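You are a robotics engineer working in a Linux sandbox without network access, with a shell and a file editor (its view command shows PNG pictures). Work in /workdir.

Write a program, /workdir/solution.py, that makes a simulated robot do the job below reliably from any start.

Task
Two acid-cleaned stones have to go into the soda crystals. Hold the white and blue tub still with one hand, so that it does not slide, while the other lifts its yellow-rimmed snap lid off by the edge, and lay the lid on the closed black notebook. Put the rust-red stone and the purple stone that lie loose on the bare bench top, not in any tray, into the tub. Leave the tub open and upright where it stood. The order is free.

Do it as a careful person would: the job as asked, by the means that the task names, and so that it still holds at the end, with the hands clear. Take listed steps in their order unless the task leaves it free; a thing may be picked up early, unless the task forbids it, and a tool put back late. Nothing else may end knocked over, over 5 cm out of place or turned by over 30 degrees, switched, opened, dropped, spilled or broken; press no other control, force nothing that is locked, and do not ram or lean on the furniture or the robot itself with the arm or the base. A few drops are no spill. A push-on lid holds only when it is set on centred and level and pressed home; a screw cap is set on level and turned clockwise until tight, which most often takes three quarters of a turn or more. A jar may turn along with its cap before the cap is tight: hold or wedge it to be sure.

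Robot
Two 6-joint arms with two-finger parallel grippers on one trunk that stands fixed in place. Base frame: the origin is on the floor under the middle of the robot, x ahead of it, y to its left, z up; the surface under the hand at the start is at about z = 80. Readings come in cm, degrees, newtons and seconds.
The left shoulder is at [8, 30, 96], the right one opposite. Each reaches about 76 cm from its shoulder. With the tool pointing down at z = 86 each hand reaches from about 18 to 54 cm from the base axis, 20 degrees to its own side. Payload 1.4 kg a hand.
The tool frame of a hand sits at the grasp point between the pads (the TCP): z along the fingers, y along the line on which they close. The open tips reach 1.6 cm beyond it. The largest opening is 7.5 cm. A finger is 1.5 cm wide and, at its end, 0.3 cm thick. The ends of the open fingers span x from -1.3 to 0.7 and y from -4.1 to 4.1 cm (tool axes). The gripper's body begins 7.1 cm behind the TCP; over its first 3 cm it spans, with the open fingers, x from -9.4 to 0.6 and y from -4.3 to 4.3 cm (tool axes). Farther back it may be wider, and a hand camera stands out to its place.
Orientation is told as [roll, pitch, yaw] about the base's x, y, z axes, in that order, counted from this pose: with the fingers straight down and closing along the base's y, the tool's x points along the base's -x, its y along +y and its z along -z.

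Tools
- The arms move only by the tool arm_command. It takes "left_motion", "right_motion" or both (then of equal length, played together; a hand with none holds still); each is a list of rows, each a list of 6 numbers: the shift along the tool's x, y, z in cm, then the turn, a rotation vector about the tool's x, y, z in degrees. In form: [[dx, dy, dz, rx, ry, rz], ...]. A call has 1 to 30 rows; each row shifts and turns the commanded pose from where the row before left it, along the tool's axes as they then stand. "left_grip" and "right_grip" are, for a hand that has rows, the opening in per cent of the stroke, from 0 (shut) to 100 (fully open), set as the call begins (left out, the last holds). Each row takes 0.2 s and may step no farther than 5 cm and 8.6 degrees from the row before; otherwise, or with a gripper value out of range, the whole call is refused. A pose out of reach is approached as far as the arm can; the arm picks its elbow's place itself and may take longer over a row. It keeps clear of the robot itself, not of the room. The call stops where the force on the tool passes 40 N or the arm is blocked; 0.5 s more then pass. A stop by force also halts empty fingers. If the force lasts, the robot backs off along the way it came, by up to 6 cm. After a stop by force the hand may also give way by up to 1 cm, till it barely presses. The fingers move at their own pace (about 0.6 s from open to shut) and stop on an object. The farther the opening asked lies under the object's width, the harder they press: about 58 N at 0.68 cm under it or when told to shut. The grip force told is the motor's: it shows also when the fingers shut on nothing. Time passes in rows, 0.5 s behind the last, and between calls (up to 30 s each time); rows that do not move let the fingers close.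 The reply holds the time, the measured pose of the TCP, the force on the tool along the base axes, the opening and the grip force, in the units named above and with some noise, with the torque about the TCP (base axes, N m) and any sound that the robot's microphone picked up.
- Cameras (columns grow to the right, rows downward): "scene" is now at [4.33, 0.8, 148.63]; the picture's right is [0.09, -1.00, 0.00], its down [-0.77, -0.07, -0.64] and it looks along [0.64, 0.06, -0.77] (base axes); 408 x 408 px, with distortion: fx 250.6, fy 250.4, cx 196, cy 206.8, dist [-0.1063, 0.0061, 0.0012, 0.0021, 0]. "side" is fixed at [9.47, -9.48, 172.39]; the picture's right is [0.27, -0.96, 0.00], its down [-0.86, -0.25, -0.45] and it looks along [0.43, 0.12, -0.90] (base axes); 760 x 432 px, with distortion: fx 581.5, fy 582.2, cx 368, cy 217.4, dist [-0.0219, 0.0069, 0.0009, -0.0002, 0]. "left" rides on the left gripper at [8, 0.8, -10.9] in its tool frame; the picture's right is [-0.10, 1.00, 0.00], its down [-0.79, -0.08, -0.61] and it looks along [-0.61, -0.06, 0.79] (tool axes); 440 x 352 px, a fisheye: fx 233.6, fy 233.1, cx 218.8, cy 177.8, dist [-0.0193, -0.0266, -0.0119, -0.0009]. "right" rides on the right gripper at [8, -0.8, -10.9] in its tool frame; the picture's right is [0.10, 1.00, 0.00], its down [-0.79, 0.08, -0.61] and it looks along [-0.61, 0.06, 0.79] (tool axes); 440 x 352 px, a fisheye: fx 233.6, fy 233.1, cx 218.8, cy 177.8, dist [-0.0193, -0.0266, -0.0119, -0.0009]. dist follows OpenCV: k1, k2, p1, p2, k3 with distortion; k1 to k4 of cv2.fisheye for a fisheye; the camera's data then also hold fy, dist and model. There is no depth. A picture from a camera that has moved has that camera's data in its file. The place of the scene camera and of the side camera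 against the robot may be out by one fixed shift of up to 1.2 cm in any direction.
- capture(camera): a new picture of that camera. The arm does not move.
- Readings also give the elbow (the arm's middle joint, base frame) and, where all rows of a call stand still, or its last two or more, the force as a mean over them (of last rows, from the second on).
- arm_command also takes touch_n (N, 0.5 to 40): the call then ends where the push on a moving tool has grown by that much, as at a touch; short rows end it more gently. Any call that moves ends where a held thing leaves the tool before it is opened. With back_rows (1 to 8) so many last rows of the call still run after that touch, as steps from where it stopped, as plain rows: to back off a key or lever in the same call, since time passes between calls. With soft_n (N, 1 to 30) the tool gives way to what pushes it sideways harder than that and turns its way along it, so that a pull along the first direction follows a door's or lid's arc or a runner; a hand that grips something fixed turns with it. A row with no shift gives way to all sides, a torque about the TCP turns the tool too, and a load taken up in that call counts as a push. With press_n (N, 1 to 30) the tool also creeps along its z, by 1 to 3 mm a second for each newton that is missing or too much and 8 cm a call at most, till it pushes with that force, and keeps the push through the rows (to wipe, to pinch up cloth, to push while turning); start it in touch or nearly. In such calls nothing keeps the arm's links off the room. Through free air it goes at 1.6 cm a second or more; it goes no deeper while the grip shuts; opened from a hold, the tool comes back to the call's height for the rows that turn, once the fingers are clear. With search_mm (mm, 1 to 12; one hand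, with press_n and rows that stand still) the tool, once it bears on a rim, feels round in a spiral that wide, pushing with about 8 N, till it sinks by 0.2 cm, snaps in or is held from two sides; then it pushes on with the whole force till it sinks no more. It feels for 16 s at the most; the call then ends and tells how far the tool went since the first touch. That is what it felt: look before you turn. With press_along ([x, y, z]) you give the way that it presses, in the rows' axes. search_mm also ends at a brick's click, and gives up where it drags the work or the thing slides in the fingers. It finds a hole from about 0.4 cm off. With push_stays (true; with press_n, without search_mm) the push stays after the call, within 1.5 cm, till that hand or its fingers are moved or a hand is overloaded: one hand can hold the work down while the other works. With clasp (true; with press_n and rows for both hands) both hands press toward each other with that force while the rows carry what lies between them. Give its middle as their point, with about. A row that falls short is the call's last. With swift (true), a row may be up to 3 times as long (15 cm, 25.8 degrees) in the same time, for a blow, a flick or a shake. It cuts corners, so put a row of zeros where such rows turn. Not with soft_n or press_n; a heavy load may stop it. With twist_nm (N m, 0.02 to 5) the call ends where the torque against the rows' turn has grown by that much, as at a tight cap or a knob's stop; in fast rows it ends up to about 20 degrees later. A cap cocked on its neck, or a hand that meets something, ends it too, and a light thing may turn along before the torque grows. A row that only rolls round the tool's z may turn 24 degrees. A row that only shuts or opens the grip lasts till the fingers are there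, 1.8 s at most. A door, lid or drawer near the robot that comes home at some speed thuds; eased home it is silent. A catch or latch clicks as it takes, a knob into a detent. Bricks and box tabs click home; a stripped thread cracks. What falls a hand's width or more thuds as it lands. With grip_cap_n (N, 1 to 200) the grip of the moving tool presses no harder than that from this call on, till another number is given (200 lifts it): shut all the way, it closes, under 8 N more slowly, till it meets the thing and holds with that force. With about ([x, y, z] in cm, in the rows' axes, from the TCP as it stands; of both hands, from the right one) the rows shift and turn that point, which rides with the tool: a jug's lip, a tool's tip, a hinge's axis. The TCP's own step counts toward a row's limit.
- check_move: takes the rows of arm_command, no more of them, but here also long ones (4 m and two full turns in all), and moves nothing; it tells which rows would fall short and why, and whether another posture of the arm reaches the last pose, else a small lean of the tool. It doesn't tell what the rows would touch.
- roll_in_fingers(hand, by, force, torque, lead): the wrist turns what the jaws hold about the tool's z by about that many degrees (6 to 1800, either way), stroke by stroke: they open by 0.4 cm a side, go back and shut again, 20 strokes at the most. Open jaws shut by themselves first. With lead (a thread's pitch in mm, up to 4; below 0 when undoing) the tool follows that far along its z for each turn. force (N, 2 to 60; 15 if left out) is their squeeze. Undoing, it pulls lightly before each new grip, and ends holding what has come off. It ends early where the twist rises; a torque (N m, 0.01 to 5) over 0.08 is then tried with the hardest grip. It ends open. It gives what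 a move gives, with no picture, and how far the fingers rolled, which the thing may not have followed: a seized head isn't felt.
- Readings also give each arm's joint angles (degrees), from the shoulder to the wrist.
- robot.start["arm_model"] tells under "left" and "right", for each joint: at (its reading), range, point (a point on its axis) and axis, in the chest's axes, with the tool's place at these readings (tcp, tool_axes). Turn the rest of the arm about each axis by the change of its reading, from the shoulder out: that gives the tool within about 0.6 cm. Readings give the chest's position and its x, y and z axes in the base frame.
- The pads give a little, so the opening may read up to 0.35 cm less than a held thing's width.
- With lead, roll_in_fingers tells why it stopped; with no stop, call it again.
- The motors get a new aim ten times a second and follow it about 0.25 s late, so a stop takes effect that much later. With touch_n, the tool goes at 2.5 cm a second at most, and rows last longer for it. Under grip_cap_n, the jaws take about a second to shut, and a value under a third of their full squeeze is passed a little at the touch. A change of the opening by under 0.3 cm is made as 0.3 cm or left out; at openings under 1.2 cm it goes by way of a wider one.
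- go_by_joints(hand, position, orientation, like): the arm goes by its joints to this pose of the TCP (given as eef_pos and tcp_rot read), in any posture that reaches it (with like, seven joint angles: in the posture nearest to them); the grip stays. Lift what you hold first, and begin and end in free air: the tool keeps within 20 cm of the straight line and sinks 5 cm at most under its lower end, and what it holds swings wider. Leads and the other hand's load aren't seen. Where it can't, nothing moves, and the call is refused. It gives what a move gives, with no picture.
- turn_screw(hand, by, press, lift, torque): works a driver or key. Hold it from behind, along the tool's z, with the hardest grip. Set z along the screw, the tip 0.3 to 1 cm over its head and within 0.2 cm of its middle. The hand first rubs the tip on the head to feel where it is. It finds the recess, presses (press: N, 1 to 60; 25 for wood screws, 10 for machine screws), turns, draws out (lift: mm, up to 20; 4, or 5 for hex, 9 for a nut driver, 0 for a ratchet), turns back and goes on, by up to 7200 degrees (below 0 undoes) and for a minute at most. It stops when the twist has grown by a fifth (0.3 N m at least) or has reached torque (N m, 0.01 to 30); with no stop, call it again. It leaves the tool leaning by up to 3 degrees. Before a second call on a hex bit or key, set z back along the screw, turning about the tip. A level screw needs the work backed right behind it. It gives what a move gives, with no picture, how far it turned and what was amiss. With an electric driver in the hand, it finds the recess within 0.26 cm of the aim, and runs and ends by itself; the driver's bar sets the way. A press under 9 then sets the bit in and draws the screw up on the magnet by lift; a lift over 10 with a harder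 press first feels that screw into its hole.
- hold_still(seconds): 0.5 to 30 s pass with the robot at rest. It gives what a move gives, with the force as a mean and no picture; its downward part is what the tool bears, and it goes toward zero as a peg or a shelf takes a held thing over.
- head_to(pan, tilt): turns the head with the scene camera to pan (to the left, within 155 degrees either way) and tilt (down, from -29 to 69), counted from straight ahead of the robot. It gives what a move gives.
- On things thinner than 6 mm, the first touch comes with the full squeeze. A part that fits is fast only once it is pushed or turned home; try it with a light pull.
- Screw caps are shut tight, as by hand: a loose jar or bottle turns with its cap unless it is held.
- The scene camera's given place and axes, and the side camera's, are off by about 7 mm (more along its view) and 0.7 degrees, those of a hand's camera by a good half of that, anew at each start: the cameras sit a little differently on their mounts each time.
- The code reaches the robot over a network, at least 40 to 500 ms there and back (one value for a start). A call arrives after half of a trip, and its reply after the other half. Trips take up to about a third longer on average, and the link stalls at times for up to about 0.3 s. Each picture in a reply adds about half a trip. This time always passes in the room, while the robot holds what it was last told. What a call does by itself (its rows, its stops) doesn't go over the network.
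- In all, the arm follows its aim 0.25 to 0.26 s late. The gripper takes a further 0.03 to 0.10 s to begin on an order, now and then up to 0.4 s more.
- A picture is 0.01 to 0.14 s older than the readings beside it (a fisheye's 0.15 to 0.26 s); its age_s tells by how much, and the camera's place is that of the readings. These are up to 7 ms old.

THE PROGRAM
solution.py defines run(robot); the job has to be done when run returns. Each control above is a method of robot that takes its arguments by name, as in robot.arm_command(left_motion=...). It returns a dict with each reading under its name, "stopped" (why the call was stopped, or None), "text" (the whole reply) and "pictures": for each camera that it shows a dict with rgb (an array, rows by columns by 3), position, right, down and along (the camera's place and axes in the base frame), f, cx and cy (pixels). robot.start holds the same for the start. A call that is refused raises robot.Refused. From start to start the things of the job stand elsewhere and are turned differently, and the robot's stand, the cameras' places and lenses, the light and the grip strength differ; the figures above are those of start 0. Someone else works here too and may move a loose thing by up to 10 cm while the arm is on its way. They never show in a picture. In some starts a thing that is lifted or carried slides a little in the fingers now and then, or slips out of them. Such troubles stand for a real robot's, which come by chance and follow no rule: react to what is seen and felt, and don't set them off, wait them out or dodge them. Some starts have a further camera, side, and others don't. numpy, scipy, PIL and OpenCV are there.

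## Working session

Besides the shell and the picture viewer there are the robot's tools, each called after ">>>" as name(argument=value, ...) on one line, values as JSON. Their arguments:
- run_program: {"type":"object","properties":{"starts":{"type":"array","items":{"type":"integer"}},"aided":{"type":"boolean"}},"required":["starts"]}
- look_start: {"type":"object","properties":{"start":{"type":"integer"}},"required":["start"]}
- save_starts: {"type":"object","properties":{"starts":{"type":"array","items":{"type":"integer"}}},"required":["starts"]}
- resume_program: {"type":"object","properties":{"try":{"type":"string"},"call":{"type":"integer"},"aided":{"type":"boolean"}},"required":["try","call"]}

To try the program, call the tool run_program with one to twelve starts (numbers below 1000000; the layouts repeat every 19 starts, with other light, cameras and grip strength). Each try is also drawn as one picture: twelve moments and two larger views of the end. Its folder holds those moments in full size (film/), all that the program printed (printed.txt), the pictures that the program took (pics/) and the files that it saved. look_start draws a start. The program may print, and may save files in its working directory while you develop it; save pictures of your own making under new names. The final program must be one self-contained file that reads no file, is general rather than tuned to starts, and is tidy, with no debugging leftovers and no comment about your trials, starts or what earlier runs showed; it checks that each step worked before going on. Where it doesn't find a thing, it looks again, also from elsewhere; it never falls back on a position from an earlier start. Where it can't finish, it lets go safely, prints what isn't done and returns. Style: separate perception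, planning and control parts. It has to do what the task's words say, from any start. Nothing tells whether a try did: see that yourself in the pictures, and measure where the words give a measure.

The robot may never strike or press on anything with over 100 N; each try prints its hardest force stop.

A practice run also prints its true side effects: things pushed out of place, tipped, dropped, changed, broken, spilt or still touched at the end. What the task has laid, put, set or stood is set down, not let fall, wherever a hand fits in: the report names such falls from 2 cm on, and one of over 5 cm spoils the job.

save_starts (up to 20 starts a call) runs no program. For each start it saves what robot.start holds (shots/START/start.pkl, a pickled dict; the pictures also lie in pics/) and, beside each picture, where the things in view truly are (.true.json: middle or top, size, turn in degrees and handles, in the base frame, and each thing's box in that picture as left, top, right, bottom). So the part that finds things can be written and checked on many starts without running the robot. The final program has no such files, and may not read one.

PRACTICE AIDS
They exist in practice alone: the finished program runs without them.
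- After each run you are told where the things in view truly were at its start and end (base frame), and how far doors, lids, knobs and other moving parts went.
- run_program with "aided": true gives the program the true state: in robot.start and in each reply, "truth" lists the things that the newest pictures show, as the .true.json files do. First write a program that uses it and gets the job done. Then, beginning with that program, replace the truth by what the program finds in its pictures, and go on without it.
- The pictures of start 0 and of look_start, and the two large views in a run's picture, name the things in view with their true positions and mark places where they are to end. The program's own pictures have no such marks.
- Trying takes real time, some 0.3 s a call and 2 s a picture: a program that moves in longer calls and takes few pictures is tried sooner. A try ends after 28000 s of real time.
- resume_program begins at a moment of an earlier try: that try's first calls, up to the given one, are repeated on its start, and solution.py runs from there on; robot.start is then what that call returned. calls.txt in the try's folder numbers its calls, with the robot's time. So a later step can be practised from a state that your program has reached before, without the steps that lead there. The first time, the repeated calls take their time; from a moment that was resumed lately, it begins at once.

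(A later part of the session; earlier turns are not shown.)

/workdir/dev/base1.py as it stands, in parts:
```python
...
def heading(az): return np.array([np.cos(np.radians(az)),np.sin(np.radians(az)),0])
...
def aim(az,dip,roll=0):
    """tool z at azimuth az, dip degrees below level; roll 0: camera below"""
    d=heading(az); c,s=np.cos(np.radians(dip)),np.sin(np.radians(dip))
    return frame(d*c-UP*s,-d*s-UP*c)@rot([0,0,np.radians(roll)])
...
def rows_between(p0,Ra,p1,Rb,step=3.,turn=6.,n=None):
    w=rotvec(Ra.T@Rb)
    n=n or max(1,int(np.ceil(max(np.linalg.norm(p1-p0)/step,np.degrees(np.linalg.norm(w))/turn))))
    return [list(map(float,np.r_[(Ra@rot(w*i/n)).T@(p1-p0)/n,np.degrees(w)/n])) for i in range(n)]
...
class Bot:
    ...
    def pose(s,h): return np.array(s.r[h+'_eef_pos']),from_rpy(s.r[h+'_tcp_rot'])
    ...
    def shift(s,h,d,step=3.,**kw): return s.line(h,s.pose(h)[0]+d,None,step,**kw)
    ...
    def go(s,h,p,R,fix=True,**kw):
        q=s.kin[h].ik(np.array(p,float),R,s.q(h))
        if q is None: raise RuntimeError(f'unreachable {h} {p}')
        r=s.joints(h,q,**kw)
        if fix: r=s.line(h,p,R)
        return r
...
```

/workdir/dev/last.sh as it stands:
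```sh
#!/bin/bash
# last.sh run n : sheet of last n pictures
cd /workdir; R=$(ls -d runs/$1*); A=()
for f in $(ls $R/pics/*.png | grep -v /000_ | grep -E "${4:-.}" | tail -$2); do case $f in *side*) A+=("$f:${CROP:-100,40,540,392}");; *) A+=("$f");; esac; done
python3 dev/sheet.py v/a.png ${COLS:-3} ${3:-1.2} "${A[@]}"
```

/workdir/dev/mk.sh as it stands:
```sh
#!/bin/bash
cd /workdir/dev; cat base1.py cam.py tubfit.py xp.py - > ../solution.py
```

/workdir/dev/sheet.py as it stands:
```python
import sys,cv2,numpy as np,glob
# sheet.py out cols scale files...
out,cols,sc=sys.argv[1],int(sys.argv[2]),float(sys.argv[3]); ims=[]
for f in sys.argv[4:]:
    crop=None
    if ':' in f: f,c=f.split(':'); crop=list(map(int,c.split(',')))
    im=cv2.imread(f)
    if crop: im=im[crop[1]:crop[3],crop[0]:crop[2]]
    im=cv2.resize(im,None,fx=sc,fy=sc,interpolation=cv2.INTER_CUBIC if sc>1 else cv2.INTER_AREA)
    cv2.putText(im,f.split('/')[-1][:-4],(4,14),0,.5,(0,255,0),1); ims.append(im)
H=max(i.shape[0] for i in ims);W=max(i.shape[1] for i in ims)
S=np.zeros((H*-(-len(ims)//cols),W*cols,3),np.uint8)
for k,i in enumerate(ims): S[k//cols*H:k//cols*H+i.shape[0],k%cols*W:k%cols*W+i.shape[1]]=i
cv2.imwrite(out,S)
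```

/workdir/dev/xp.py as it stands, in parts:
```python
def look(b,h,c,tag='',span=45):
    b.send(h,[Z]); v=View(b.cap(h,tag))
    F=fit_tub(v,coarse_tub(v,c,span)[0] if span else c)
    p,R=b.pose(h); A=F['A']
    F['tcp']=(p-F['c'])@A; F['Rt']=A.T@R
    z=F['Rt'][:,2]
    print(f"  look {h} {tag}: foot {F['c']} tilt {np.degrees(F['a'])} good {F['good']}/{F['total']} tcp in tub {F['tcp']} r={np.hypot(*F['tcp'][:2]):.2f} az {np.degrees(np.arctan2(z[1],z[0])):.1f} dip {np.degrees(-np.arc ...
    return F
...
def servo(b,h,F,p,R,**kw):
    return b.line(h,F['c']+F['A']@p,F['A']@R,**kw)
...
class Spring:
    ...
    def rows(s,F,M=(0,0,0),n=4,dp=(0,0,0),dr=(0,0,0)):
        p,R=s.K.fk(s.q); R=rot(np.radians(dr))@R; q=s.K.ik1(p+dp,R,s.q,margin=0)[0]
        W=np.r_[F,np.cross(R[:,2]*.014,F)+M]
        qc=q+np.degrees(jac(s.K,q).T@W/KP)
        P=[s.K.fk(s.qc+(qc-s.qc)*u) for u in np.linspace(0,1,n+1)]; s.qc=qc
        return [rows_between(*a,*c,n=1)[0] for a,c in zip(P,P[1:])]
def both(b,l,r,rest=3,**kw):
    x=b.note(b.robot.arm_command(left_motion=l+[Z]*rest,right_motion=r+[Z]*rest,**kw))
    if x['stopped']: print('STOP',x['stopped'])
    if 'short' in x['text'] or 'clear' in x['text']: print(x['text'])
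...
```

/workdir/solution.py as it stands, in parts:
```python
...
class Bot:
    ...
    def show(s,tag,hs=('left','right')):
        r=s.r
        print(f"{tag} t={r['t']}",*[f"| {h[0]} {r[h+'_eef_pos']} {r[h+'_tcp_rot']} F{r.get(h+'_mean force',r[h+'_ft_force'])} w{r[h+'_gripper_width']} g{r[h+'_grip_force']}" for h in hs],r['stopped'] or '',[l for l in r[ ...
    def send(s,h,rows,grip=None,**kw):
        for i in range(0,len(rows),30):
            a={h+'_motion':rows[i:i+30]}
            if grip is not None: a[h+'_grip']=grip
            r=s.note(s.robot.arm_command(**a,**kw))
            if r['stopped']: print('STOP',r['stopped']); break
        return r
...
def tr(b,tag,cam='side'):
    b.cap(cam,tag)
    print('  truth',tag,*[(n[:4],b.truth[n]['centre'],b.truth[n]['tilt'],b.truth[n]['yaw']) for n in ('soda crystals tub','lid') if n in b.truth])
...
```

View /workdir/v/a.png

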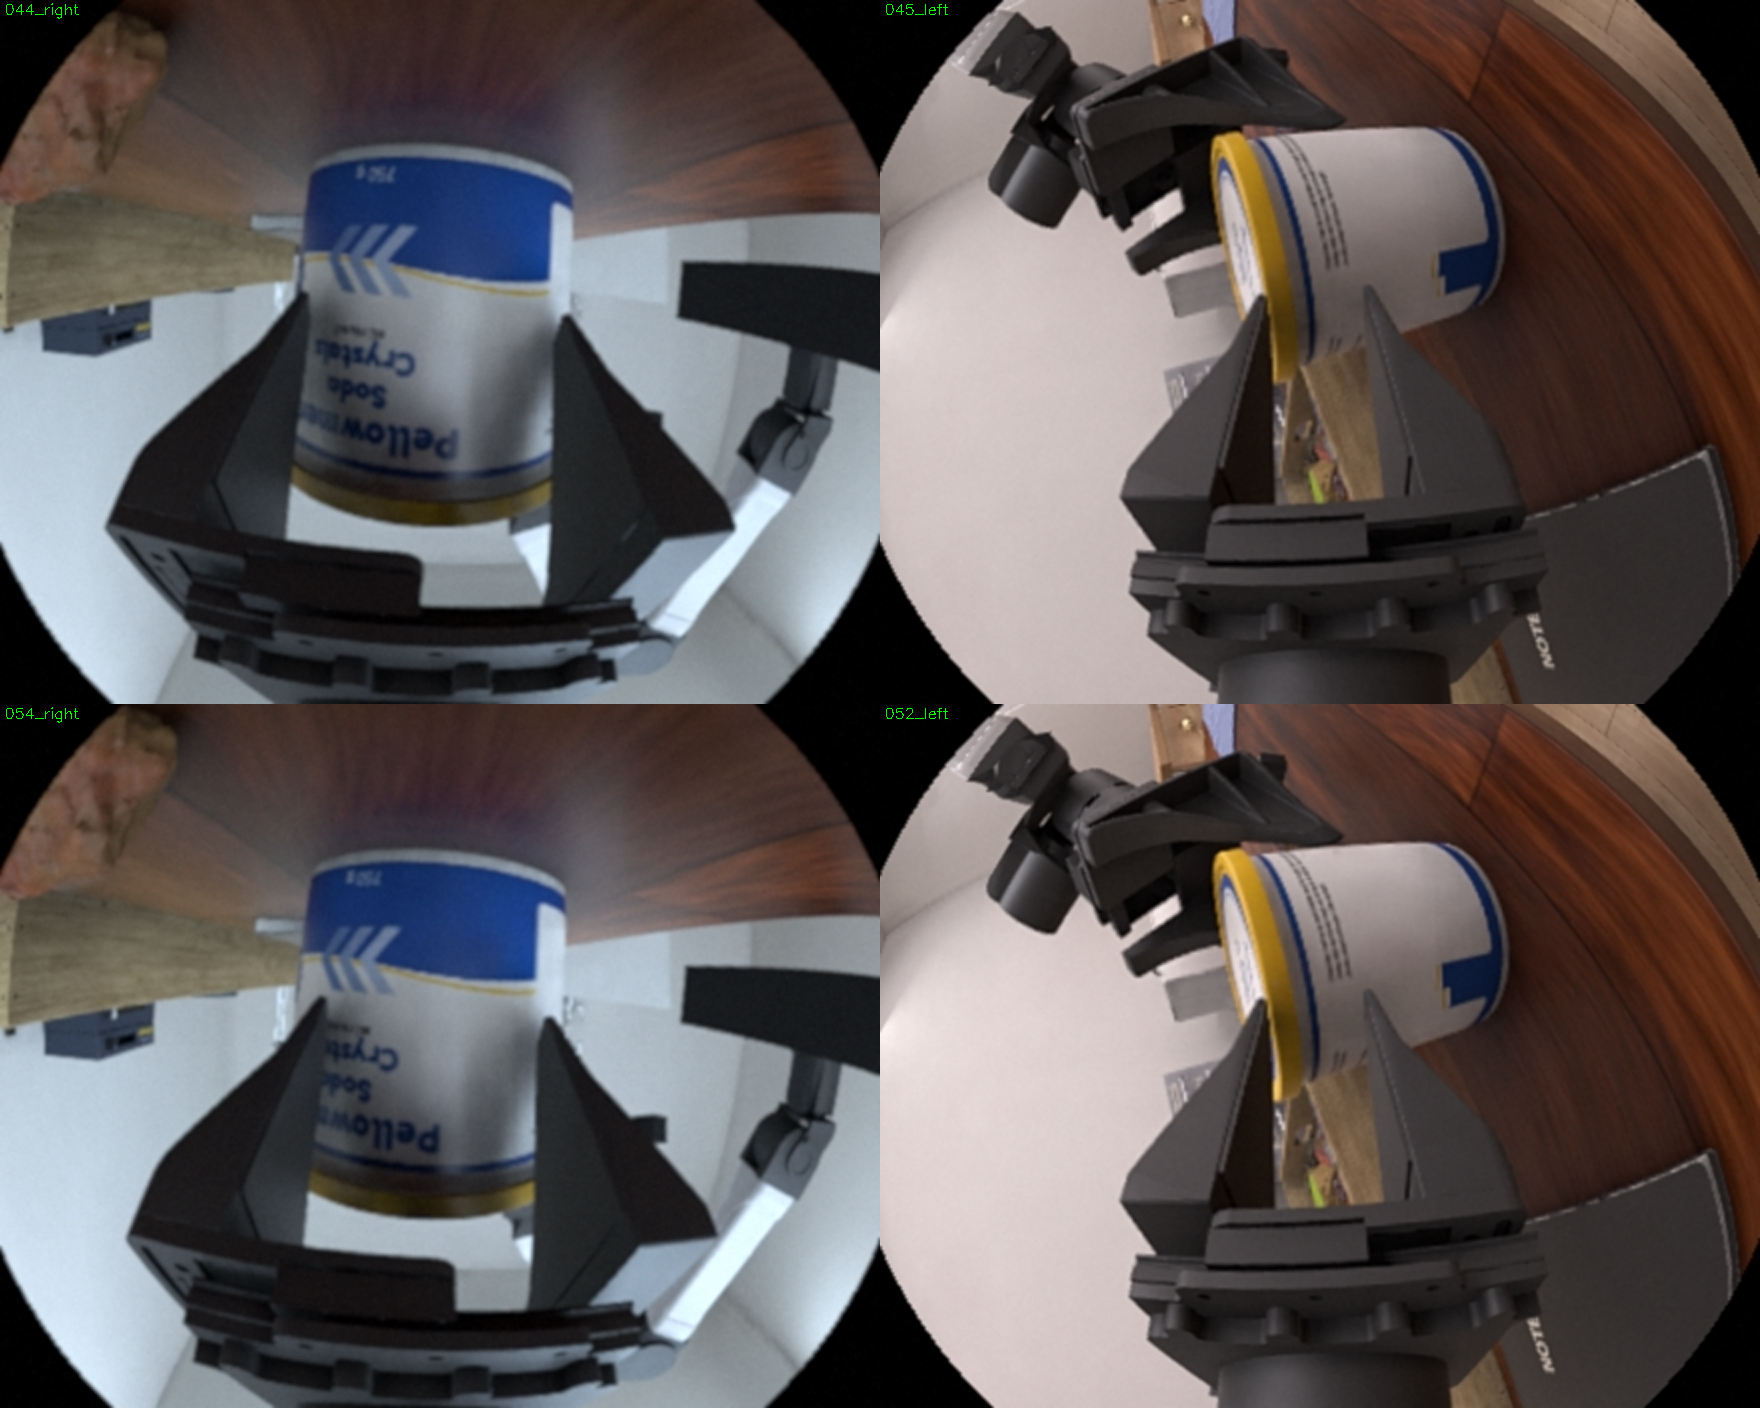

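```bash
cd /workdir; sed -n '/^def run/,$p' runs/007_start0/solution.py; sed -n '/^def run/,$p' runs/005_start0/solution.py; cut -c1-230 runs/005_start0/printed.txt | head -30; dev/mk.sh <<'E'
def run(robot):
    b=Bot(robot); h='right'
    b.send(h,[Z]*3); b.show('start',[h]); tr(b,'','left')
    for cap in (2,4,7,12):
        b.send(h,[Z]*3,grip=80,grip_cap_n=cap); b.show(f'cap{cap}',[h]); tr(b,'','left')
        if b.r[h+'_gripper_width']<6.3: break
E
```

```text
def run(robot):
    b=Bot(robot)
    AR,DR=90,28; AL,DL=-62,20; Rr=aim(AR,DR)
    b.shift('left',-heading(AL)*2)
    b.shift('right',-heading(AR)*2+UP*1)
    F=look(b,'right',np.array([44.51,17.56,81.96]),span=0)
    servo(b,'right',F,-heading(AR)*7.5+UP*6.5,Rr); F=look(b,'right',F['c'],span=0)
    servo(b,'right',F,-heading(AR)*6+UP*6,Rr); F=look(b,'right',F['c'],span=0)
    servo(b,'right',F,-heading(AR)*4.4+UP*6,Rr); F=look(b,'right',F['c'],span=0); tr(b,'R','left')
    for g in (95,90,85):
        b.send('right',[Z]*4,grip=g); b.show('g%d'%g,['right']); tr(b,'g','left')
    F=look(b,'right',F['c'],span=0)
    for k in range(3):
        b.shift('right',UP*1.5); b.send('right',[Z]*3); b.show('up%d'%k,['right']); tr(b,'up','left')
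    tr(b,'end')
def run(robot):
    b=Bot(robot)
    AR,DR=90,42; AL,DL=-62,20
    b.shift('right',heading(AR)*.6+[.45,0,0]); b.send('right',[Z]*2); b.show('R')
    F=look(b,'right',np.array([44.51,17.56,81.96]),span=0); tr(b,'R')
    G=dict(c=np.array([44.68,15.68,79.14]))
    for k in range(6):
        b.shift('left',heading(AL)*.4); b.send('left',[Z]*3); b.show('L%d'%k)
        G=look(b,'left',G['c'],span=0); print('   ',b.truth['soda crystals tub']['centre'],b.truth['soda crystals tub']['tilt'])
    b.send('left',[Z]*4,grip=0); b.show('shut'); G=look(b,'left',G['c'],span=0); tr(b,'shut')
    for k in range(8):
        b.shift('left',UP*.5); b.send('left',[Z]*3); b.show('up%d'%k); tr(b,'up','left')
    tr(b,'end')
R t=31.3 | l [41.14, 22.13, 90.35] [-70.3, 1.6, 27.8] F[-0.03, 1.42, 1.86] w3.04 g0.1 | r [44.43, 12.23, 88.29] [-5.6, -50.4, 94.5] F[-4.74, -4.24, -0.14] w7.5 g0.1  
  look right : foot [44.5  17.68 81.91] tilt [ 2.83 -3.55] good 92/123 tcp in tub [ 0.33 -5.13  6.63] r=5.14 az 90.3 dip 42.3
  truth R ('soda', [44.3, 16.6, 85.4], 0, 25.0) ('lid', [44.3, 16.6, 90.6], 0, 25.0)
L0 t=36.0 | l [41.35, 21.8, 90.37] [-70.4, 1.7, 27.9] F[-0.34, 1.37, 1.76] w3.04 g0.1 | r [44.43, 12.23, 88.29] [-5.6, -50.4, 94.5] F[-4.91, -4.36, -0.05] w7.5 g0.0  
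  look left : foot [44.77 15.75 79.13] tilt [-0.37  0.86] good 132/142 tcp in tub [-3.59  5.98 11.23] r=6.97 az -62.4 dip 19.5
    [44.3, 16.6, 85.4] 0
L1 t=40.0 | l [41.53, 21.55, 90.32] [-70.3, 1.8, 27.9] F[-0.37, 1.72, 1.79] w3.04 g0.0 | r [44.43, 12.22, 88.29] [-5.6, -50.4, 94.5] F[-4.76, -4.15, -0.06] w7.5 g0.0  
  look left : foot [44.92 15.65 79.12] tilt [-0.36  0.86] good 129/141 tcp in tub [-3.56  5.83 11.18] r=6.83 az -62.4 dip 19.6
    [44.4, 16.5, 85.4] 0
L2 t=44.1 | l [41.73, 21.17, 90.29] [-70.3, 1.8, 28.0] F[-0.35, 1.72, 1.79] w3.04 g0.0 | r [44.42, 12.22, 88.28] [-5.6, -50.3, 94.5] F[-4.69, -3.87, -0.31] w7.5 g0.0  
  look left : foot [45.28 15.43 79.09] tilt [-0.38  0.88] good 130/142 tcp in tub [-3.72  5.67 11.18] r=6.78 az -62.3 dip 19.6
    [44.8, 16.2, 85.4] 0
L3 t=48.2 | l [41.88, 20.97, 90.11] [-70.0, 2.1, 28.3] F[-1.09, 2.7, 1.51] w3.04 g0.5 | r [44.55, 12.13, 88.25] [-5.9, -50.1, 94.4] F[-4.38, -4.59, -0.04] w7.5 g0.0  
  look left : foot [45.45 15.31 79.07] tilt [-0.31  0.87] good 128/142 tcp in tub [-3.74  5.6  11.02] r=6.73 az -62.1 dip 19.8
    [45.0, 16.1, 85.4] 0
L4 t=52.3 | l [42.06, 20.68, 90.08] [-69.9, 2.2, 28.4] F[-0.86, 2.73, 1.53] w3.04 g0.4 | r [44.76, 11.93, 88.21] [-5.9, -49.9, 94.0] F[-4.56, -4.97, -0.13] w7.5 g0.1  
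  look left : foot [45.74 15.03 79.09] tilt [-0.32  0.85] good 128/142 tcp in tub [-3.84  5.58 10.97] r=6.77 az -62.1 dip 20.0
    [45.2, 15.9, 85.4] 0
L5 t=56.5 | l [42.27, 20.42, 90.03] [-69.7, 2.3, 28.6] F[-1.43, 3.58, 1.99] w3.04 g0.7 | r [44.97, 11.73, 88.21] [-6.1, -49.7, 93.8] F[-4.09, -5.53, -0.15] w7.5 g0.0  
  look left : foot [46.   14.85 79.06] tilt [-0.26  0.8 ] good 129/142 tcp in tub [-3.89  5.52 10.95] r=6.75 az -61.9 dip 20.1
    [45.5, 15.7, 85.4] 0
shut t=60.0 | l [42.27, 20.36, 90.52] [-70.8, 2.1, 28.2] F[-1.73, 3.33, 2.6] w0.99 g57.3 | r [45.26, 11.43, 88.13] [-6.1, -49.4, 93.2] F[-4.05, -5.71, 0.09] w7.5 g0.0  
  look left : foot [46.27 14.64 79.09] tilt [0.33 0.91] good 113/142 tcp in tub [-4.17  5.78 11.33] r=7.13 az -62.3 dip 18.5
  truth shut ('soda', [45.8, 15.4, 85.4], 1, 21.0) ('lid', [45.8, 15.3, 90.7], 1, 21.0)
up0 t=64.6 | l [42.27, 20.36, 90.54] [-70.8, 2.1, 28.2] F[-1.27, 2.34, -0.03] w0.99 g57.9 | r [45.26, 11.43, 88.13] [-6.1, -49.4, 93.2] F[-3.94, -6.12, -0.12] w7.5 g0.2  
  truth up ('soda', [45.8, 15.4, 85.4], 1, 21.0) ('lid', [45.8, 15.3, 90.7], 1, 21.0)
up1 t=67.7 | l [42.25, 20.36, 90.71] [-70.6, 2.3, 28.3] F[-0.19, 1.48, -1.83] w0.99 g58.2 | r [45.24, 11.43, 88.12] [-6.1, -49.4, 93.2] F[-4.03, -5.71, -0.25] w7.5 g0.3  
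  truth up ('soda', [45.7, 15.5, 85.5], 1, 21.0) ('lid', [45.8, 15.3, 90.7], 1, 21.0)
up2 t=70.8 | l [42.24, 20.31, 91.13] [-70.1, 2.5, 28.5] F[-0.87, 1.22, -1.74] w0.96 g57.9 | r [45.21, 11.4, 88.09] [-5.9, -49.2, 93.0] F[-4.17, -5.42, -0.37] w7.5 g0.1  
  truth up ('soda', [45.6, 15.6, 85.6], 4, 21.0) ('lid', [45.8, 15.3, 90.9], 4, 21.0)
```

>>> resume_program(try="007_start0", call=44, aided=true)

```text
start 0: the program ran to its end; ended at 55 s after 4 calls; force stops 0; side effects: none; picture: runs/013_start0/film.png
truly, at the start (base frame, cm): soda crystals tub middle [44.2, 16.5, 85.4], turned 25.0 degrees; field-found jasper middle [51.2, 4.4, 81.4], turned -169.0 degrees; field-found fluorite middle [54.9, -4.7, 81.4], turned 132.0 degrees; lid middle [44.2, 16.5, 90.6], turned 25.0 degrees; notebook middle [47.0, 40.0, 80.6], turned -90.0 degrees; microfibre cloth middle [48.1, -50.1, 80.3], its own corners [[31.5, -33.1, 80.3], [31.3, -65.5, 80.4], [63.6, -66.3, 80.3], [63.8, -34.0, 80.5]], 100% lying open; nail brush middle [66.0, -36.0, 81.7], turned -80.0 degrees; green stilbite note middle [66.2, 33.4, 80.8], its own corners [[64.0, 36.4, 80.8], [63.9, 30.6, 80.8], [69.1, 31.7, 80.8], [68.8, 35.5, 80.8]], 100% lying open; peach stilbite on basalt middle [66.8, 33.2, 82.0], turned -90.0 degrees; green bismuth note middle [67.4, 27.0, 80.8], its own corners [[65.1, 29.3, 80.9], [64.6, 25.1, 80.8], [69.8, 24.3, 80.8], [69.6, 29.8, 80.8]], 100% lying open; bismuth crystal middle [67.2, 25.6, 81.6], turned -90.0 degrees; red agate geode middle [66.5, 40.5, 81.9], turned -90.0 degrees; big amethyst cluster middle [66.2, 17.7, 82.9], turned -90.0 degrees; alabaster slab middle [70.9, 27.0, 81.4], turned -90.0 degrees; long dark amethyst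 middle [70.5, 20.9, 82.4], turned -90.0 degrees; blue agate slice middle [71.4, 36.5, 81.1], turned -90.0 degrees
truly, at the end (base frame, cm): soda crystals tub middle [44.6, 17.6, 85.4], turned 30.0 degrees; field-found jasper middle [51.2, 4.4, 81.4], turned -169.0 degrees; field-found fluorite middle [54.9, -4.7, 81.4], turned 132.0 degrees; lid middle [44.6, 17.6, 90.6], turned 30.0 degrees; notebook middle [47.0, 40.0, 80.6], turned -90.0 degrees; big amethyst cluster middle [66.2, 17.7, 82.9], turned -90.0 degrees; pale amethyst middle [70.9, 15.9, 82.9], turned -90.0 degrees; bismuth crystal middle [67.2, 25.6, 81.6], turned -90.0 degrees; green bismuth note middle [67.4, 27.0, 80.8], its own corners [[65.1, 29.3, 80.9], [64.6, 25.1, 80.8], [69.8, 24.3, 80.8], [69.6, 29.8, 80.8]], 100% lying open; long dark amethyst middle [70.5, 20.9, 82.4], turned -90.0 degrees; porcelain streak plate middle [69.0, -2.0, 80.3], turned -90.0 degrees; small dark amethyst middle [73.3, 15.1, 81.8], turned -90.0 degrees; green stilbite note middle [66.2, 33.4, 80.8], its own corners [[64.0, 36.4, 80.8], [63.9, 30.6, 80.8], [69.1, 31.7, 80.8], [68.8, 35.5, 80.8]], 100% lying open; peach stilbite on basalt middle [66.8, 33.2, 82.0], turned -90.0 degrees; alabaster slab middle [70.9, 27.0, 81.4], turned -90.0 degrees; green magnesite note middle [72.3, 28.1, 80.8], its own corners [[69.3, 30.3, 80.9], [70.0, 25.6, 80.8], [74.0, 24.8, 80.8], [74.9, 30.7, 80.8]], 100% lying open
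start t=51.3 | r [44.01, 12.95, 87.53] [-7.3, -64.8, 96.6] F[-2.53, -2.43, 1.12] w6.39 g0.0  
  truth  ('soda', [44.6, 17.3, 85.4], 0, 29.0) ('lid', [44.6, 17.3, 90.6], 0, 29.0)
cap2 t=54.1 | r [44.12, 12.99, 87.58] [-8.0, -64.9, 97.0] F[-1.95, -1.81, 0.92] w6.11 g0.0  
  truth  ('soda', [44.6, 17.6, 85.4], 0, 30.0) ('lid', [44.6, 17.6, 90.6], 0, 30.0)
```

```bash
cd /workdir; sed -n '28,46p' runs/007_start0/calls.txt | tr '\n' ';'; echo; sed -n '18,40p' runs/005_start0/calls.txt | tr '\n' ';'
```

```text
28 35.3 s arm_command;29 35.7 s capture;30 36.9 s arm_command;31 38.0 s arm_command;32 38.4 s capture;33 39.6 s arm_command;34 40.6 s arm_command;35 41.0 s capture;36 41.5 s capture;37 43.4 s arm_command;38 43.8 s capture;39 45.6 s arm_command;40 45.9 s capture;41 47.7 s arm_command;42 48.1 s capture;43 49.4 s arm_command;44 49.7 s capture;45 51.0 s arm_command;46 52.4 s arm_command;
18 25.3 s arm_command;19 26.3 s arm_command;20 26.6 s capture;21 27.9 s arm_command;22 29.0 s arm_command;23 30.0 s arm_command;24 31.3 s arm_command;25 32.3 s arm_command;26 32.7 s capture;27 33.2 s capture;28 34.5 s arm_command;29 36.0 s arm_command;30 37.0 s arm_command;31 37.3 s capture;32 38.6 s arm_command;33 40.0 s arm_command;34 41.1 s arm_command;35 41.4 s capture;36 42.7 s arm_command;37 44.1 s arm_command;38 45.1 s arm_command;39 45.5 s capture;40 46.8 s arm_command;
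```

```bash
cd /workdir; dev/mk.sh <<'E'
def run(robot):
    b=Bot(robot); h='right'
    b.shift('left',-heading(-62)*3)
    b.send(h,[Z]*3); b.show('start',[h]); tr(b,'','right')
    for k in range(3):
        b.send(h,rows_between(np.zeros(3),b.pose(h)[1],heading(93)*.5,b.pose(h)[1],n=4)+[Z]*2); b.show('push',[h]); tr(b,'','right')
    for cap in (2,4,7,12,20):
        b.send(h,[Z]*3,grip=80,grip_cap_n=cap); b.show(f'cap{cap}',[h]); tr(b,'','left')
        if b.r[h+'_gripper_width']<6.3: break
E
```

```text
(no output)
```

>>> resume_program(try="007_start0", call=36, aided=true)

```text
start 0: the program ran to its end; ended at 56 s after 11 calls; force stops 0; side effects: none; picture: runs/014_start0/film.png
truly, at the start (base frame, cm): soda crystals tub middle [44.2, 16.5, 85.4], turned 25.0 degrees; field-found jasper middle [51.2, 4.4, 81.4], turned -169.0 degrees; field-found fluorite middle [54.9, -4.7, 81.4], turned 132.0 degrees; lid middle [44.2, 16.5, 90.6], turned 25.0 degrees; notebook middle [47.0, 40.0, 80.6], turned -90.0 degrees; microfibre cloth middle [48.1, -50.1, 80.3], its own corners [[31.5, -33.1, 80.3], [31.3, -65.5, 80.4], [63.6, -66.3, 80.3], [63.8, -34.0, 80.5]], 100% lying open; nail brush middle [66.0, -36.0, 81.7], turned -80.0 degrees; green stilbite note middle [66.2, 33.4, 80.8], its own corners [[64.0, 36.4, 80.8], [63.9, 30.6, 80.8], [69.1, 31.7, 80.8], [68.8, 35.5, 80.8]], 100% lying open; peach stilbite on basalt middle [66.8, 33.2, 82.0], turned -90.0 degrees; green bismuth note middle [67.4, 27.0, 80.8], its own corners [[65.1, 29.3, 80.9], [64.6, 25.1, 80.8], [69.8, 24.3, 80.8], [69.6, 29.8, 80.8]], 100% lying open; bismuth crystal middle [67.2, 25.6, 81.6], turned -90.0 degrees; red agate geode middle [66.5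, 40.5, 81.9], turned -90.0 degrees; big amethyst cluster middle [66.2, 17.7, 82.9], turned -90.0 degrees; alabaster slab middle [70.9, 27.0, 81.4], turned -90.0 degrees; long dark amethyst middle [70.5, 20.9, 82.4], turned -90.0 degrees; blue agate slice middle [71.4, 36.5, 81.1], turned -90.0 degrees
truly, at the end (base frame, cm): soda crystals tub middle [44.8, 18.9, 85.4], turned 31.0 degrees; field-found jasper middle [51.2, 4.4, 81.4], turned -169.0 degrees; field-found fluorite middle [54.9, -4.7, 81.4], turned 132.0 degrees; lid middle [44.8, 18.9, 90.6], turned 31.0 degrees; notebook middle [47.0, 40.0, 80.6], turned -90.0 degrees; big amethyst cluster middle [66.2, 17.7, 82.9], turned -90.0 degrees; bismuth crystal middle [67.2, 25.6, 81.6], turned -90.0 degrees; pale amethyst middle [70.9, 15.9, 82.9], turned -90.0 degrees; green bismuth note middle [67.4, 27.0, 80.8], its own corners [[65.1, 29.3, 80.9], [64.6, 25.1, 80.8], [69.8, 24.3, 80.8], [69.6, 29.8, 80.8]], 100% lying open; long dark amethyst middle [70.5, 20.9, 82.4], turned -90.0 degrees; small dark amethyst middle [73.3, 15.1, 81.8], turned -90.0 degrees; porcelain streak plate middle [69.0, -2.0, 80.3], turned -90.0 degrees; alabaster slab middle [70.9, 27.0, 81.4], turned -90.0 degrees; green stilbite note middle [66.2, 33.4, 80.8], its own corners [[64.0, 36.4, 80.8], [63.9, 30.6, 80.8], [69.1, 31.7, 80.8], [68.8, 35.5, 80.8]], 100% lying open; peach stilbite on basalt middle [66.8, 33.2, 82.0], turned -90.0 degrees; green magnesite note middle [72.3, 28.1, 80.8], its own corners [[69.3, 30.3, 80.9], [70.0, 25.6, 80.8], [74.0, 24.8, 80.8], [74.9, 30.7, 80.8]], 100% lying open
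start t=44.4 | r [43.86, 12.88, 87.41] [-7.1, -65.0, 96.7] F[-3.5, -3.2, 0.8] w7.5 g0.1  
  truth  ('soda', [44.3, 16.8, 85.4], 0, 26.0) ('lid', [44.3, 16.8, 90.6], 0, 26.0)
push t=47.0 | r [44.01, 13.32, 87.36] [-7.2, -65.0, 96.7] F[-4.29, -4.18, 0.94] w7.5 g0.1  
  truth  ('soda', [44.5, 17.1, 85.4], 0, 26.0) ('lid', [44.5, 17.1, 90.6], 0, 26.0)
push t=49.6 | r [44.1, 13.76, 87.34] [-7.6, -64.8, 96.9] F[-4.9, -4.28, 0.82] w7.5 g0.0  
  truth  ('soda', [44.6, 17.6, 85.4], 0, 27.0) ('lid', [44.6, 17.6, 90.6], 0, 27.0)
push t=52.2 | r [44.18, 14.3, 87.36] [-8.2, -64.7, 97.5] F[-4.92, -4.26, 0.88] w7.5 g0.0  
  truth  ('soda', [44.7, 18.1, 85.4], 0, 27.0) ('lid', [44.7, 18.1, 90.6], 0, 27.0)
cap2 t=54.9 | r [44.2, 14.35, 87.38] [-8.1, -64.8, 97.1] F[-3.57, -3.56, 1.05] w6.01 g0.1  
  truth  ('soda', [44.8, 18.9, 85.4], 0, 31.0) ('lid', [44.8, 18.9, 90.6], 0, 31.0)
```

```bash
cd /workdir; dev/mk.sh <<'E'
def run(robot):
    b=Bot(robot)
    b.shift('left',-heading(-62)*3,grip=0)
    G=look(b,'left',np.array([44.68,15.9,79.14]),span=0)
    R=aim(-70,22,-90)
    for r in (9,7.5,7.1):
        servo(b,'left',G,heading(100)*r+UP*7.3,R); G=look(b,'left',G['c'],span=0)
    b.send('left',[Z]*2); b.show('start'); tr(b,'','right')
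    L,Rr=Spring(b,'left'),Spring(b,'right'); d=heading(97)
    for P in (3,6,9,12):
        both(b,L.rows(-d*P-UP*1),Rr.rows(d*P-UP*1)); b.show(f'P{P}'); tr(b,'','right')
    G=look(b,'left',G['c'],span=0)
    for cap in (6,10,15,22,30,45,60):
        b.send('right',[Z]*3,grip=0,grip_cap_n=cap); b.show(f'cap{cap}'); tr(b,'','left')
        if b.r['right_gripper_width']<5: break
E
```

```text
(no output)
```

>>> resume_program(try="007_start0", call=36, aided=true)

```text
start 0: the program ran to its end; ended at 76 s after 32 calls; force stops 0; side effects: soda tub was pushed out of place; picture: runs/015_start0/film.png
truly, at the start (base frame, cm): soda crystals tub middle [44.2, 16.5, 85.4], turned 25.0 degrees; field-found jasper middle [51.2, 4.4, 81.4], turned -169.0 degrees; field-found fluorite middle [54.9, -4.7, 81.4], turned 132.0 degrees; lid middle [44.2, 16.5, 90.6], turned 25.0 degrees; notebook middle [47.0, 40.0, 80.6], turned -90.0 degrees; microfibre cloth middle [48.1, -50.1, 80.3], its own corners [[31.5, -33.1, 80.3], [31.3, -65.5, 80.4], [63.6, -66.3, 80.3], [63.8, -34.0, 80.5]], 100% lying open; nail brush middle [66.0, -36.0, 81.7], turned -80.0 degrees; green stilbite note middle [66.2, 33.4, 80.8], its own corners [[64.0, 36.4, 80.8], [63.9, 30.6, 80.8], [69.1, 31.7, 80.8], [68.8, 35.5, 80.8]], 100% lying open; peach stilbite on basalt middle [66.8, 33.2, 82.0], turned -90.0 degrees; green bismuth note middle [67.4, 27.0, 80.8], its own corners [[65.1, 29.3, 80.9], [64.6, 25.1, 80.8], [69.8, 24.3, 80.8], [69.6, 29.8, 80.8]], 100% lying open; bismuth crystal middle [67.2, 25.6, 81.6], turned -90.0 degrees; red agate geode middle [66.5, 40.5, 81.9], turned -90.0 degrees; big amethyst cluster middle [66.2, 17.7, 82.9], turned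 -90.0 degrees; alabaster slab middle [70.9, 27.0, 81.4], turned -90.0 degrees; long dark amethyst middle [70.5, 20.9, 82.4], turned -90.0 degrees; blue agate slice middle [71.4, 36.5, 81.1], turned -90.0 degrees
truly, at the end (base frame, cm): soda crystals tub middle [49.3, 20.4, 85.4], turned 60.0 degrees; field-found jasper middle [51.2, 4.4, 81.4], turned -169.0 degrees; field-found fluorite middle [54.9, -4.7, 81.4], turned 132.0 degrees; lid middle [49.3, 20.4, 90.6], turned 60.0 degrees; notebook middle [47.0, 40.0, 80.6], turned -90.0 degrees; big amethyst cluster middle [66.2, 17.7, 82.9], turned -90.0 degrees; bismuth crystal middle [67.2, 25.6, 81.6], turned -90.0 degrees; green bismuth note middle [67.4, 27.0, 80.8], its own corners [[65.1, 29.3, 80.9], [64.6, 25.1, 80.8], [69.8, 24.3, 80.8], [69.6, 29.8, 80.8]], 100% lying open; green stilbite note middle [66.2, 33.4, 80.8], its own corners [[64.0, 36.4, 80.8], [63.9, 30.6, 80.8], [69.1, 31.7, 80.8], [68.8, 35.5, 80.8]], 100% lying open; peach stilbite on basalt middle [66.8, 33.2, 82.0], turned -90.0 degrees; long dark amethyst middle [70.5, 20.9, 82.4], turned -90.0 degrees; pale amethyst middle [70.9, 15.9, 82.9], turned -90.0 degrees; alabaster slab middle [70.9, 27.0, 81.4], turned -90.0 degrees; green magnesite note middle [72.3, 28.1, 80.8], its own corners [[69.3, 30.3, 80.9], [70.0, 25.6, 80.8], [74.0, 24.8, 80.8], [74.9, 30.7, 80.8]], 100% lying open; red agate geode middle [66.5, 40.5, 81.9], turned -90.0 degrees; small dark amethyst middle [73.3, 15.1, 81.8], turned -90.0 degrees
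[-7.1, -64.9, 96.7] F[-3.31, -3.2, 1.04] w7.5 g0.0  
  truth  ('soda', [44.3, 16.8, 85.4], 0, 26.0) ('lid', [44.3, 16.8, 90.6], 0, 26.0)
P3 t=56.8 | l [43.36, 22.92, 86.1] [-67.7, 1.6, 20.1] F[0.95, 4.23, -1.19] w0.0 g41.4 | r [43.84, 13.0, 87.23] [-6.2, -64.7, 95.9] F[-1.04, -3.91, 1.55] w7.5 g0.0  
  truth  ('soda', [44.3, 16.7, 85.4], 0, 26.0) ('lid', [44.3, 16.7, 90.6], 0, 26.0)
P6 t=59.6 | l [43.08, 22.76, 86.07] [-67.7, 2.3, 19.9] F[1.71, 6.52, -2.16] w0.0 g41.0 | r [43.83, 13.11, 87.28] [-6.8, -64.7, 96.4] F[-3.27, -7.48, 0.73] w7.5 g0.0  
  truth  ('soda', [44.4, 16.7, 85.4], 0, 26.0) ('lid', [44.4, 16.7, 90.6], 0, 26.0)
P9 t=62.4 | l [42.82, 22.61, 85.97] [-67.7, 2.8, 19.7] F[-2.0, 6.52, -1.42] w0.0 g40.7 | r [43.86, 13.24, 87.32] [-7.5, -64.8, 97.1] F[-2.02, -9.97, 0.32] w7.5 g0.2  
  truth  ('soda', [44.4, 16.7, 85.4], 0, 27.0) ('lid', [44.4, 16.7, 90.6], 0, 27.0)
P12 t=65.2 | l [42.85, 22.47, 85.96] [-67.8, 2.9, 19.8] F[-0.33, 12.0, -2.37] w0.0 g41.3 | r [43.91, 13.32, 87.4] [-8.1, -64.9, 97.8] F[-1.79, -13.31, 0.63] w7.5 g0.2  
  truth  ('soda', [44.5, 16.7, 85.4], 1, 27.0) ('lid', [44.5, 16.6, 90.7], 1, 27.0)
  look left : foot [44.91 15.63 79.61] tilt [-0.31  0.66] good 110/125 tcp in tub [-2.13  6.8   6.36] r=7.13 az -71.1 dip 22.2
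cap6 t=69.1 | l [42.84, 22.43, 85.94] [-67.7, 2.9, 19.7] F[-0.48, 11.05, -2.02] w0.0 g40.8 | r [44.08, 13.28, 87.45] [-8.8, -65.0, 98.2] F[0.46, -11.48, 1.13] w7.25 g3.8  
  truth  ('soda', [44.8, 16.7, 85.4], 0, 29.0) ('lid', [44.8, 16.7, 90.7], 0, 29.0)
cap10 t=71.1 | l [42.81, 22.34, 85.92] [-67.7, 3.0, 19.6] F[-0.04, 10.49, -2.09] w0.0 g40.1 | r [44.26, 13.22, 87.39] [-8.9, -64.8, 97.7] F[1.18, -10.85, 0.98] w6.91 g5.8  
  truth  ('soda', [45.0, 16.8, 85.4], 0, 32.0) ('lid', [45.0, 16.8, 90.6], 0, 32.0)
cap15 t=73.1 | l [42.71, 22.29, 85.92] [-67.5, 3.3, 19.6] F[-0.95, 9.99, -2.08] w0.0 g40.8 | r [44.7, 13.0, 87.29] [-10.2, -64.3, 98.0] F[0.7, -11.39, 0.76] w5.98 g7.1  
  truth  ('soda', [45.7, 17.0, 85.4], 1, 28.0) ('lid', [45.8, 17.0, 90.7], 1, 28.0)
STOP stopped in row 1 (right hand): the held thing left the tool; the commanded pose is now the measured one
cap22 t=75.8 | l [42.12, 20.49, 86.53] [-69.6, 4.7, 16.8] F[0.4, 4.0, -1.61] w0.0 g41.4 | r [41.1, 17.05, 89.39] [-17.4, -69.2, 113.0] F[0.21, -2.88, -0.1] w2.01 g0.0 stopped in row 1 (right hand): the held thing left the tool; the commanded pose is now the measured one 
  truth  ('soda', [49.3, 20.4, 85.4], 0, 60.0) ('lid', [49.3, 20.4, 90.6], 0, 60.0)
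```

```bash
cd /workdir; sed -n '48,62p' runs/015_start0/calls.txt | tr '\n' ';'; dev/mk.sh <<'E'
def run(robot):
    b=Bot(robot)
    L,Rr=Spring(b,'left'),Spring(b,'right'); d=heading(97)
    b.show('start')
    for D in (2,4,6,8,10,12,14):
        both(b,L.rows(-UP*D),Rr.rows(-UP*min(D,4))); b.show(f'D{D}')
        if b.pose('left')[0][2]<84.2: break
    tr(b,'','right')
E
```

```text
48 52.6 s capture;49 54.1 s arm_command;50 54.4 s capture;51 56.8 s arm_command;52 57.2 s capture;53 59.6 s arm_command;54 60.0 s capture;55 62.4 s arm_command;56 62.8 s capture;57 65.2 s arm_command;58 65.6 s capture;59 66.9 s arm_command;60 67.3 s capture;61 69.1 s arm_command;62 69.5 s capture;
```

>>> resume_program(try="015_start0", call=58, aided=true)

```text
start 0: the program ran to its end; ended at 73 s after 4 calls; force stops 0; side effects: soda tub is still touched; picture: runs/016_start0/film.png
truly, at the start (base frame, cm): soda crystals tub middle [44.2, 16.5, 85.4], turned 25.0 degrees; field-found jasper middle [51.2, 4.4, 81.4], turned -169.0 degrees; field-found fluorite middle [54.9, -4.7, 81.4], turned 132.0 degrees; lid middle [44.2, 16.5, 90.6], turned 25.0 degrees; notebook middle [47.0, 40.0, 80.6], turned -90.0 degrees; microfibre cloth middle [48.1, -50.1, 80.3], its own corners [[31.5, -33.1, 80.3], [31.3, -65.5, 80.4], [63.6, -66.3, 80.3], [63.8, -34.0, 80.5]], 100% lying open; nail brush middle [66.0, -36.0, 81.7], turned -80.0 degrees; green stilbite note middle [66.2, 33.4, 80.8], its own corners [[64.0, 36.4, 80.8], [63.9, 30.6, 80.8], [69.1, 31.7, 80.8], [68.8, 35.5, 80.8]], 100% lying open; peach stilbite on basalt middle [66.8, 33.2, 82.0], turned -90.0 degrees; green bismuth note middle [67.4, 27.0, 80.8], its own corners [[65.1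, 29.3, 80.9], [64.6, 25.1, 80.8], [69.8, 24.3, 80.8], [69.6, 29.8, 80.8]], 100% lying open; bismuth crystal middle [67.2, 25.6, 81.6], turned -90.0 degrees; red agate geode middle [66.5, 40.5, 81.9], turned -90.0 degrees; big amethyst cluster middle [66.2, 17.7, 82.9], turned -90.0 degrees; alabaster slab middle [70.9, 27.0, 81.4], turned -90.0 degrees; long dark amethyst middle [70.5, 20.9, 82.4], turned -90.0 degrees; blue agate slice middle [71.4, 36.5, 81.1], turned -90.0 degrees
truly, at the end (base frame, cm): soda crystals tub middle [44.5, 16.8, 85.4], turned 30.0 degrees; field-found jasper middle [51.2, 4.4, 81.4], turned -169.0 degrees; field-found fluorite middle [54.9, -4.7, 81.4], turned 132.0 degrees; lid middle [44.5, 16.8, 90.6], turned 30.0 degrees; notebook middle [47.0, 40.0, 80.6], turned -90.0 degrees; big amethyst cluster middle [66.2, 17.7, 82.9], turned -90.0 degrees; bismuth crystal middle [67.2, 25.6, 81.6], turned -90.0 degrees; green bismuth note middle [67.4, 27.0, 80.8], its own corners [[65.1, 29.3, 80.9], [64.6, 25.1, 80.8], [69.8, 24.3, 80.8], [69.6, 29.8, 80.8]], 100% lying open; pale amethyst middle [70.9, 15.9, 82.9], turned -90.0 degrees; green stilbite note middle [66.2, 33.4, 80.8], its own corners [[64.0, 36.4, 80.8], [63.9, 30.6, 80.8], [69.1, 31.7, 80.8], [68.8, 35.5, 80.8]], 100% lying open; peach stilbite on basalt middle [66.8, 33.2, 82.0], turned -90.0 degrees; long dark amethyst middle [70.5, 20.9, 82.4], turned -90.0 degrees; porcelain streak plate middle [69.0, -2.0, 80.3], turned -90.0 degrees; small dark amethyst middle [73.3, 15.1, 81.8], turned -90.0 degrees; alabaster slab middle [70.9, 27.0, 81.4], turned -90.0 degrees; red agate geode middle [66.5, 40.5, 81.9], turned -90.0 degrees
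start t=65.6 | l [42.85, 22.49, 85.95] [-67.8, 2.9, 19.8] F[-1.7, 10.3, -1.8] w0.0 g40.9 | r [43.91, 13.3, 87.4] [-8.1, -64.9, 97.8] F[-0.7, -12.3, 0.8] w7.5 g0.4  
D2 t=68.1 | l [42.67, 22.47, 85.6] [-66.4, 3.1, 19.6] F[-3.32, 8.01, -0.59] w0.0 g41.2 | r [43.87, 13.38, 87.27] [-8.6, -64.7, 98.3] F[0.38, -10.87, 2.65] w7.5 g0.5  
D4 t=70.3 | l [42.43, 22.38, 84.89] [-64.7, 3.1, 19.6] F[-3.76, 6.64, 0.72] w0.0 g41.0 | r [43.77, 13.47, 86.94] [-7.6, -64.4, 97.6] F[1.69, -9.19, 3.92] w7.5 g0.0  
D6 t=72.6 | l [42.43, 22.37, 84.19] [-62.8, 2.5, 19.5] F[-1.56, 7.45, 0.61] w0.0 g40.8 | r [43.76, 13.47, 86.93] [-7.6, -64.4, 97.6] F[1.39, -9.08, 3.84] w7.5 g0.1  
  truth  ('soda', [44.5, 16.8, 85.4], 0, 30.0) ('lid', [44.5, 16.8, 90.6], 0, 30.0)
```

```bash
cd /workdir; grep -n " 60.0 s\| 6[0-2]\.[0-9] s" runs/005_start0/calls.txt; dev/mk.sh <<'E'
def run(robot):
    b=Bot(robot); h='right'
    b.shift(h,-heading(90)*4+UP*2); b.shift(h,UP*8,grip=0)
    c=np.array([45.7,16.3,82]); R=aim(60,55)
    b.go(h,c+[0,-1,15],R); F=look(b,h,c,span=30)
    for z in (14.5,13):
        servo(b,h,F,UP*z-heading(60)*1.0,R); F=look(b,h,F['c'],span=0)
    b.shift(h,-UP*1); b.send(h,[Z]*2); b.show('on'); tr(b,'on','left')
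    L,Rr=Spring(b,'left'),Spring(b,'right')
    for D in (5,15,25,30):
        both(b,L.rows(UP*0),Rr.rows(-UP*D)); b.show(f'D{D}')
    tr(b,'D')
    for Fl in (3,6,9,12,15,18,22):
        both(b,L.rows(UP*Fl),Rr.rows(-UP*30)); b.show(f'F{Fl}'); tr(b,'','left')
        if b.truth['lid']['tilt']>8: break
    tr(b,'end')
E
```

```text
52:52 60.0 s arm_command
53:53 61.0 s arm_command
54:54 61.4 s capture
55:55 61.9 s capture
```

>>> resume_program(try="005_start0", call=53, aided=true)

```text
start 0: the program crashed; ended at 64 s after 2 calls; force stops 0; side effects: soda tub is still touched; soda tub/cap is still touched; picture: runs/017_start0/film.png
truly, at the start (base frame, cm): soda crystals tub middle [44.2, 16.5, 85.4], turned 25.0 degrees; field-found jasper middle [51.2, 4.4, 81.4], turned -169.0 degrees; field-found fluorite middle [54.9, -4.7, 81.4], turned 132.0 degrees; lid middle [44.2, 16.5, 90.6], turned 25.0 degrees; notebook middle [47.0, 40.0, 80.6], turned -90.0 degrees; microfibre cloth middle [48.1, -50.1, 80.3], its own corners [[31.5, -33.1, 80.3], [31.3, -65.5, 80.4], [63.6, -66.3, 80.3], [63.8, -34.0, 80.5]], 100% lying open; nail brush middle [66.0, -36.0, 81.7], turned -80.0 degrees; green stilbite note middle [66.2, 33.4, 80.8], its own corners [[64.0, 36.4, 80.8], [63.9, 30.6, 80.8], [69.1, 31.7, 80.8], [68.8, 35.5, 80.8]], 100% lying open; peach stilbite on basalt middle [66.8, 33.2, 82.0], turned -90.0 degrees; green bismuth note middle [67.4, 27.0, 80.8], its own corners [[65.1, 29.3, 80.9], [64.6, 25.1, 80.8], [69.8, 24.3, 80.8], [69.6, 29.8, 80.8]], 100% lying open; bismuth crystal middle [67.2, 25.6, 81.6], turned -90.0 degrees; red agate geode middle [66.5, 40.5, 81.9], turned -90.0 degrees; big amethyst cluster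 middle [66.2, 17.7, 82.9], turned -90.0 degrees; alabaster slab middle [70.9, 27.0, 81.4], turned -90.0 degrees; long dark amethyst middle [70.5, 20.9, 82.4], turned -90.0 degrees; blue agate slice middle [71.4, 36.5, 81.1], turned -90.0 degrees
truly, at the end (base frame, cm): soda crystals tub middle [45.8, 15.3, 85.5], turned 20.0 degrees; field-found jasper middle [51.2, 4.4, 81.4], turned -169.0 degrees; field-found fluorite middle [54.9, -4.7, 81.4], turned 132.0 degrees; lid middle [45.8, 15.1, 90.7], turned 20.0 degrees; notebook middle [47.0, 40.0, 80.6], turned -90.0 degrees; big amethyst cluster middle [66.2, 17.7, 82.9], turned -90.0 degrees; bismuth crystal middle [67.2, 25.6, 81.6], turned -90.0 degrees; green bismuth note middle [67.4, 27.0, 80.8], its own corners [[65.1, 29.3, 80.9], [64.6, 25.1, 80.8], [69.8, 24.3, 80.8], [69.6, 29.8, 80.8]], 100% lying open; green stilbite note middle [66.2, 33.4, 80.8], its own corners [[64.0, 36.4, 80.8], [63.9, 30.6, 80.8], [69.1, 31.7, 80.8], [68.8, 35.5, 80.8]], 100% lying open; peach stilbite on basalt middle [66.8, 33.2, 82.0], turned -90.0 degrees; porcelain streak plate middle [69.0, -2.0, 80.3], turned -90.0 degrees; long dark amethyst middle [70.5, 20.9, 82.4], turned -90.0 degrees; pale amethyst middle [70.9, 15.9, 82.9], turned -90.0 degrees; alabaster slab middle [70.9, 27.0, 81.4], turned -90.0 degrees; small dark amethyst middle [73.3, 15.1, 81.8], turned -90.0 degrees; green magnesite note middle [72.3, 28.1, 80.8], its own corners [[69.3, 30.3, 80.9], [70.0, 25.6, 80.8], [74.0, 24.8, 80.8], [74.9, 30.7, 80.8]], 100% lying open
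Traceback (most recent call last):
  File "solution.py", line 263, in run
    b.go(h,c+[0,-1,15],R); F=look(b,h,c,span=30)
    ~~~~^^^^^^^^^^^^^^^^^
  File "solution.py", line 93, in go
    if q is None: raise RuntimeError(f'unreachable {h} {p}')
                  ^^^^^^^^^^^^^^^^^^^^^^^^^^^^^^^^^^^^^^^^^^
RuntimeError: unreachable right [45.7 15.3 97. ]
```

```bash
cd /workdir; cut -c1-230 runs/017_start0/printed.txt | head -14; dev/last.sh 017 6 1.0
```

```text
Traceback (most recent call last):
  File "solution.py", line 263, in run
    b.go(h,c+[0,-1,15],R); F=look(b,h,c,span=30)
    ~~~~^^^^^^^^^^^^^^^^^
  File "solution.py", line 93, in go
    if q is None: raise RuntimeError(f'unreachable {h} {p}')
                  ^^^^^^^^^^^^^^^^^^^^^^^^^^^^^^^^^^^^^^^^^^
RuntimeError: unreachable right [45.7 15.3 97. ]ls: cannot access 'runs/017_start0/pics/*.png': No such file or directory
Traceback (most recent call last):
  File "/workdir/dev/sheet.py", line 11, in <module>
    H=max(i.shape[0] for i in ims);W=max(i.shape[1] for i in ims)
ValueError: max() iterable argument is empty
```

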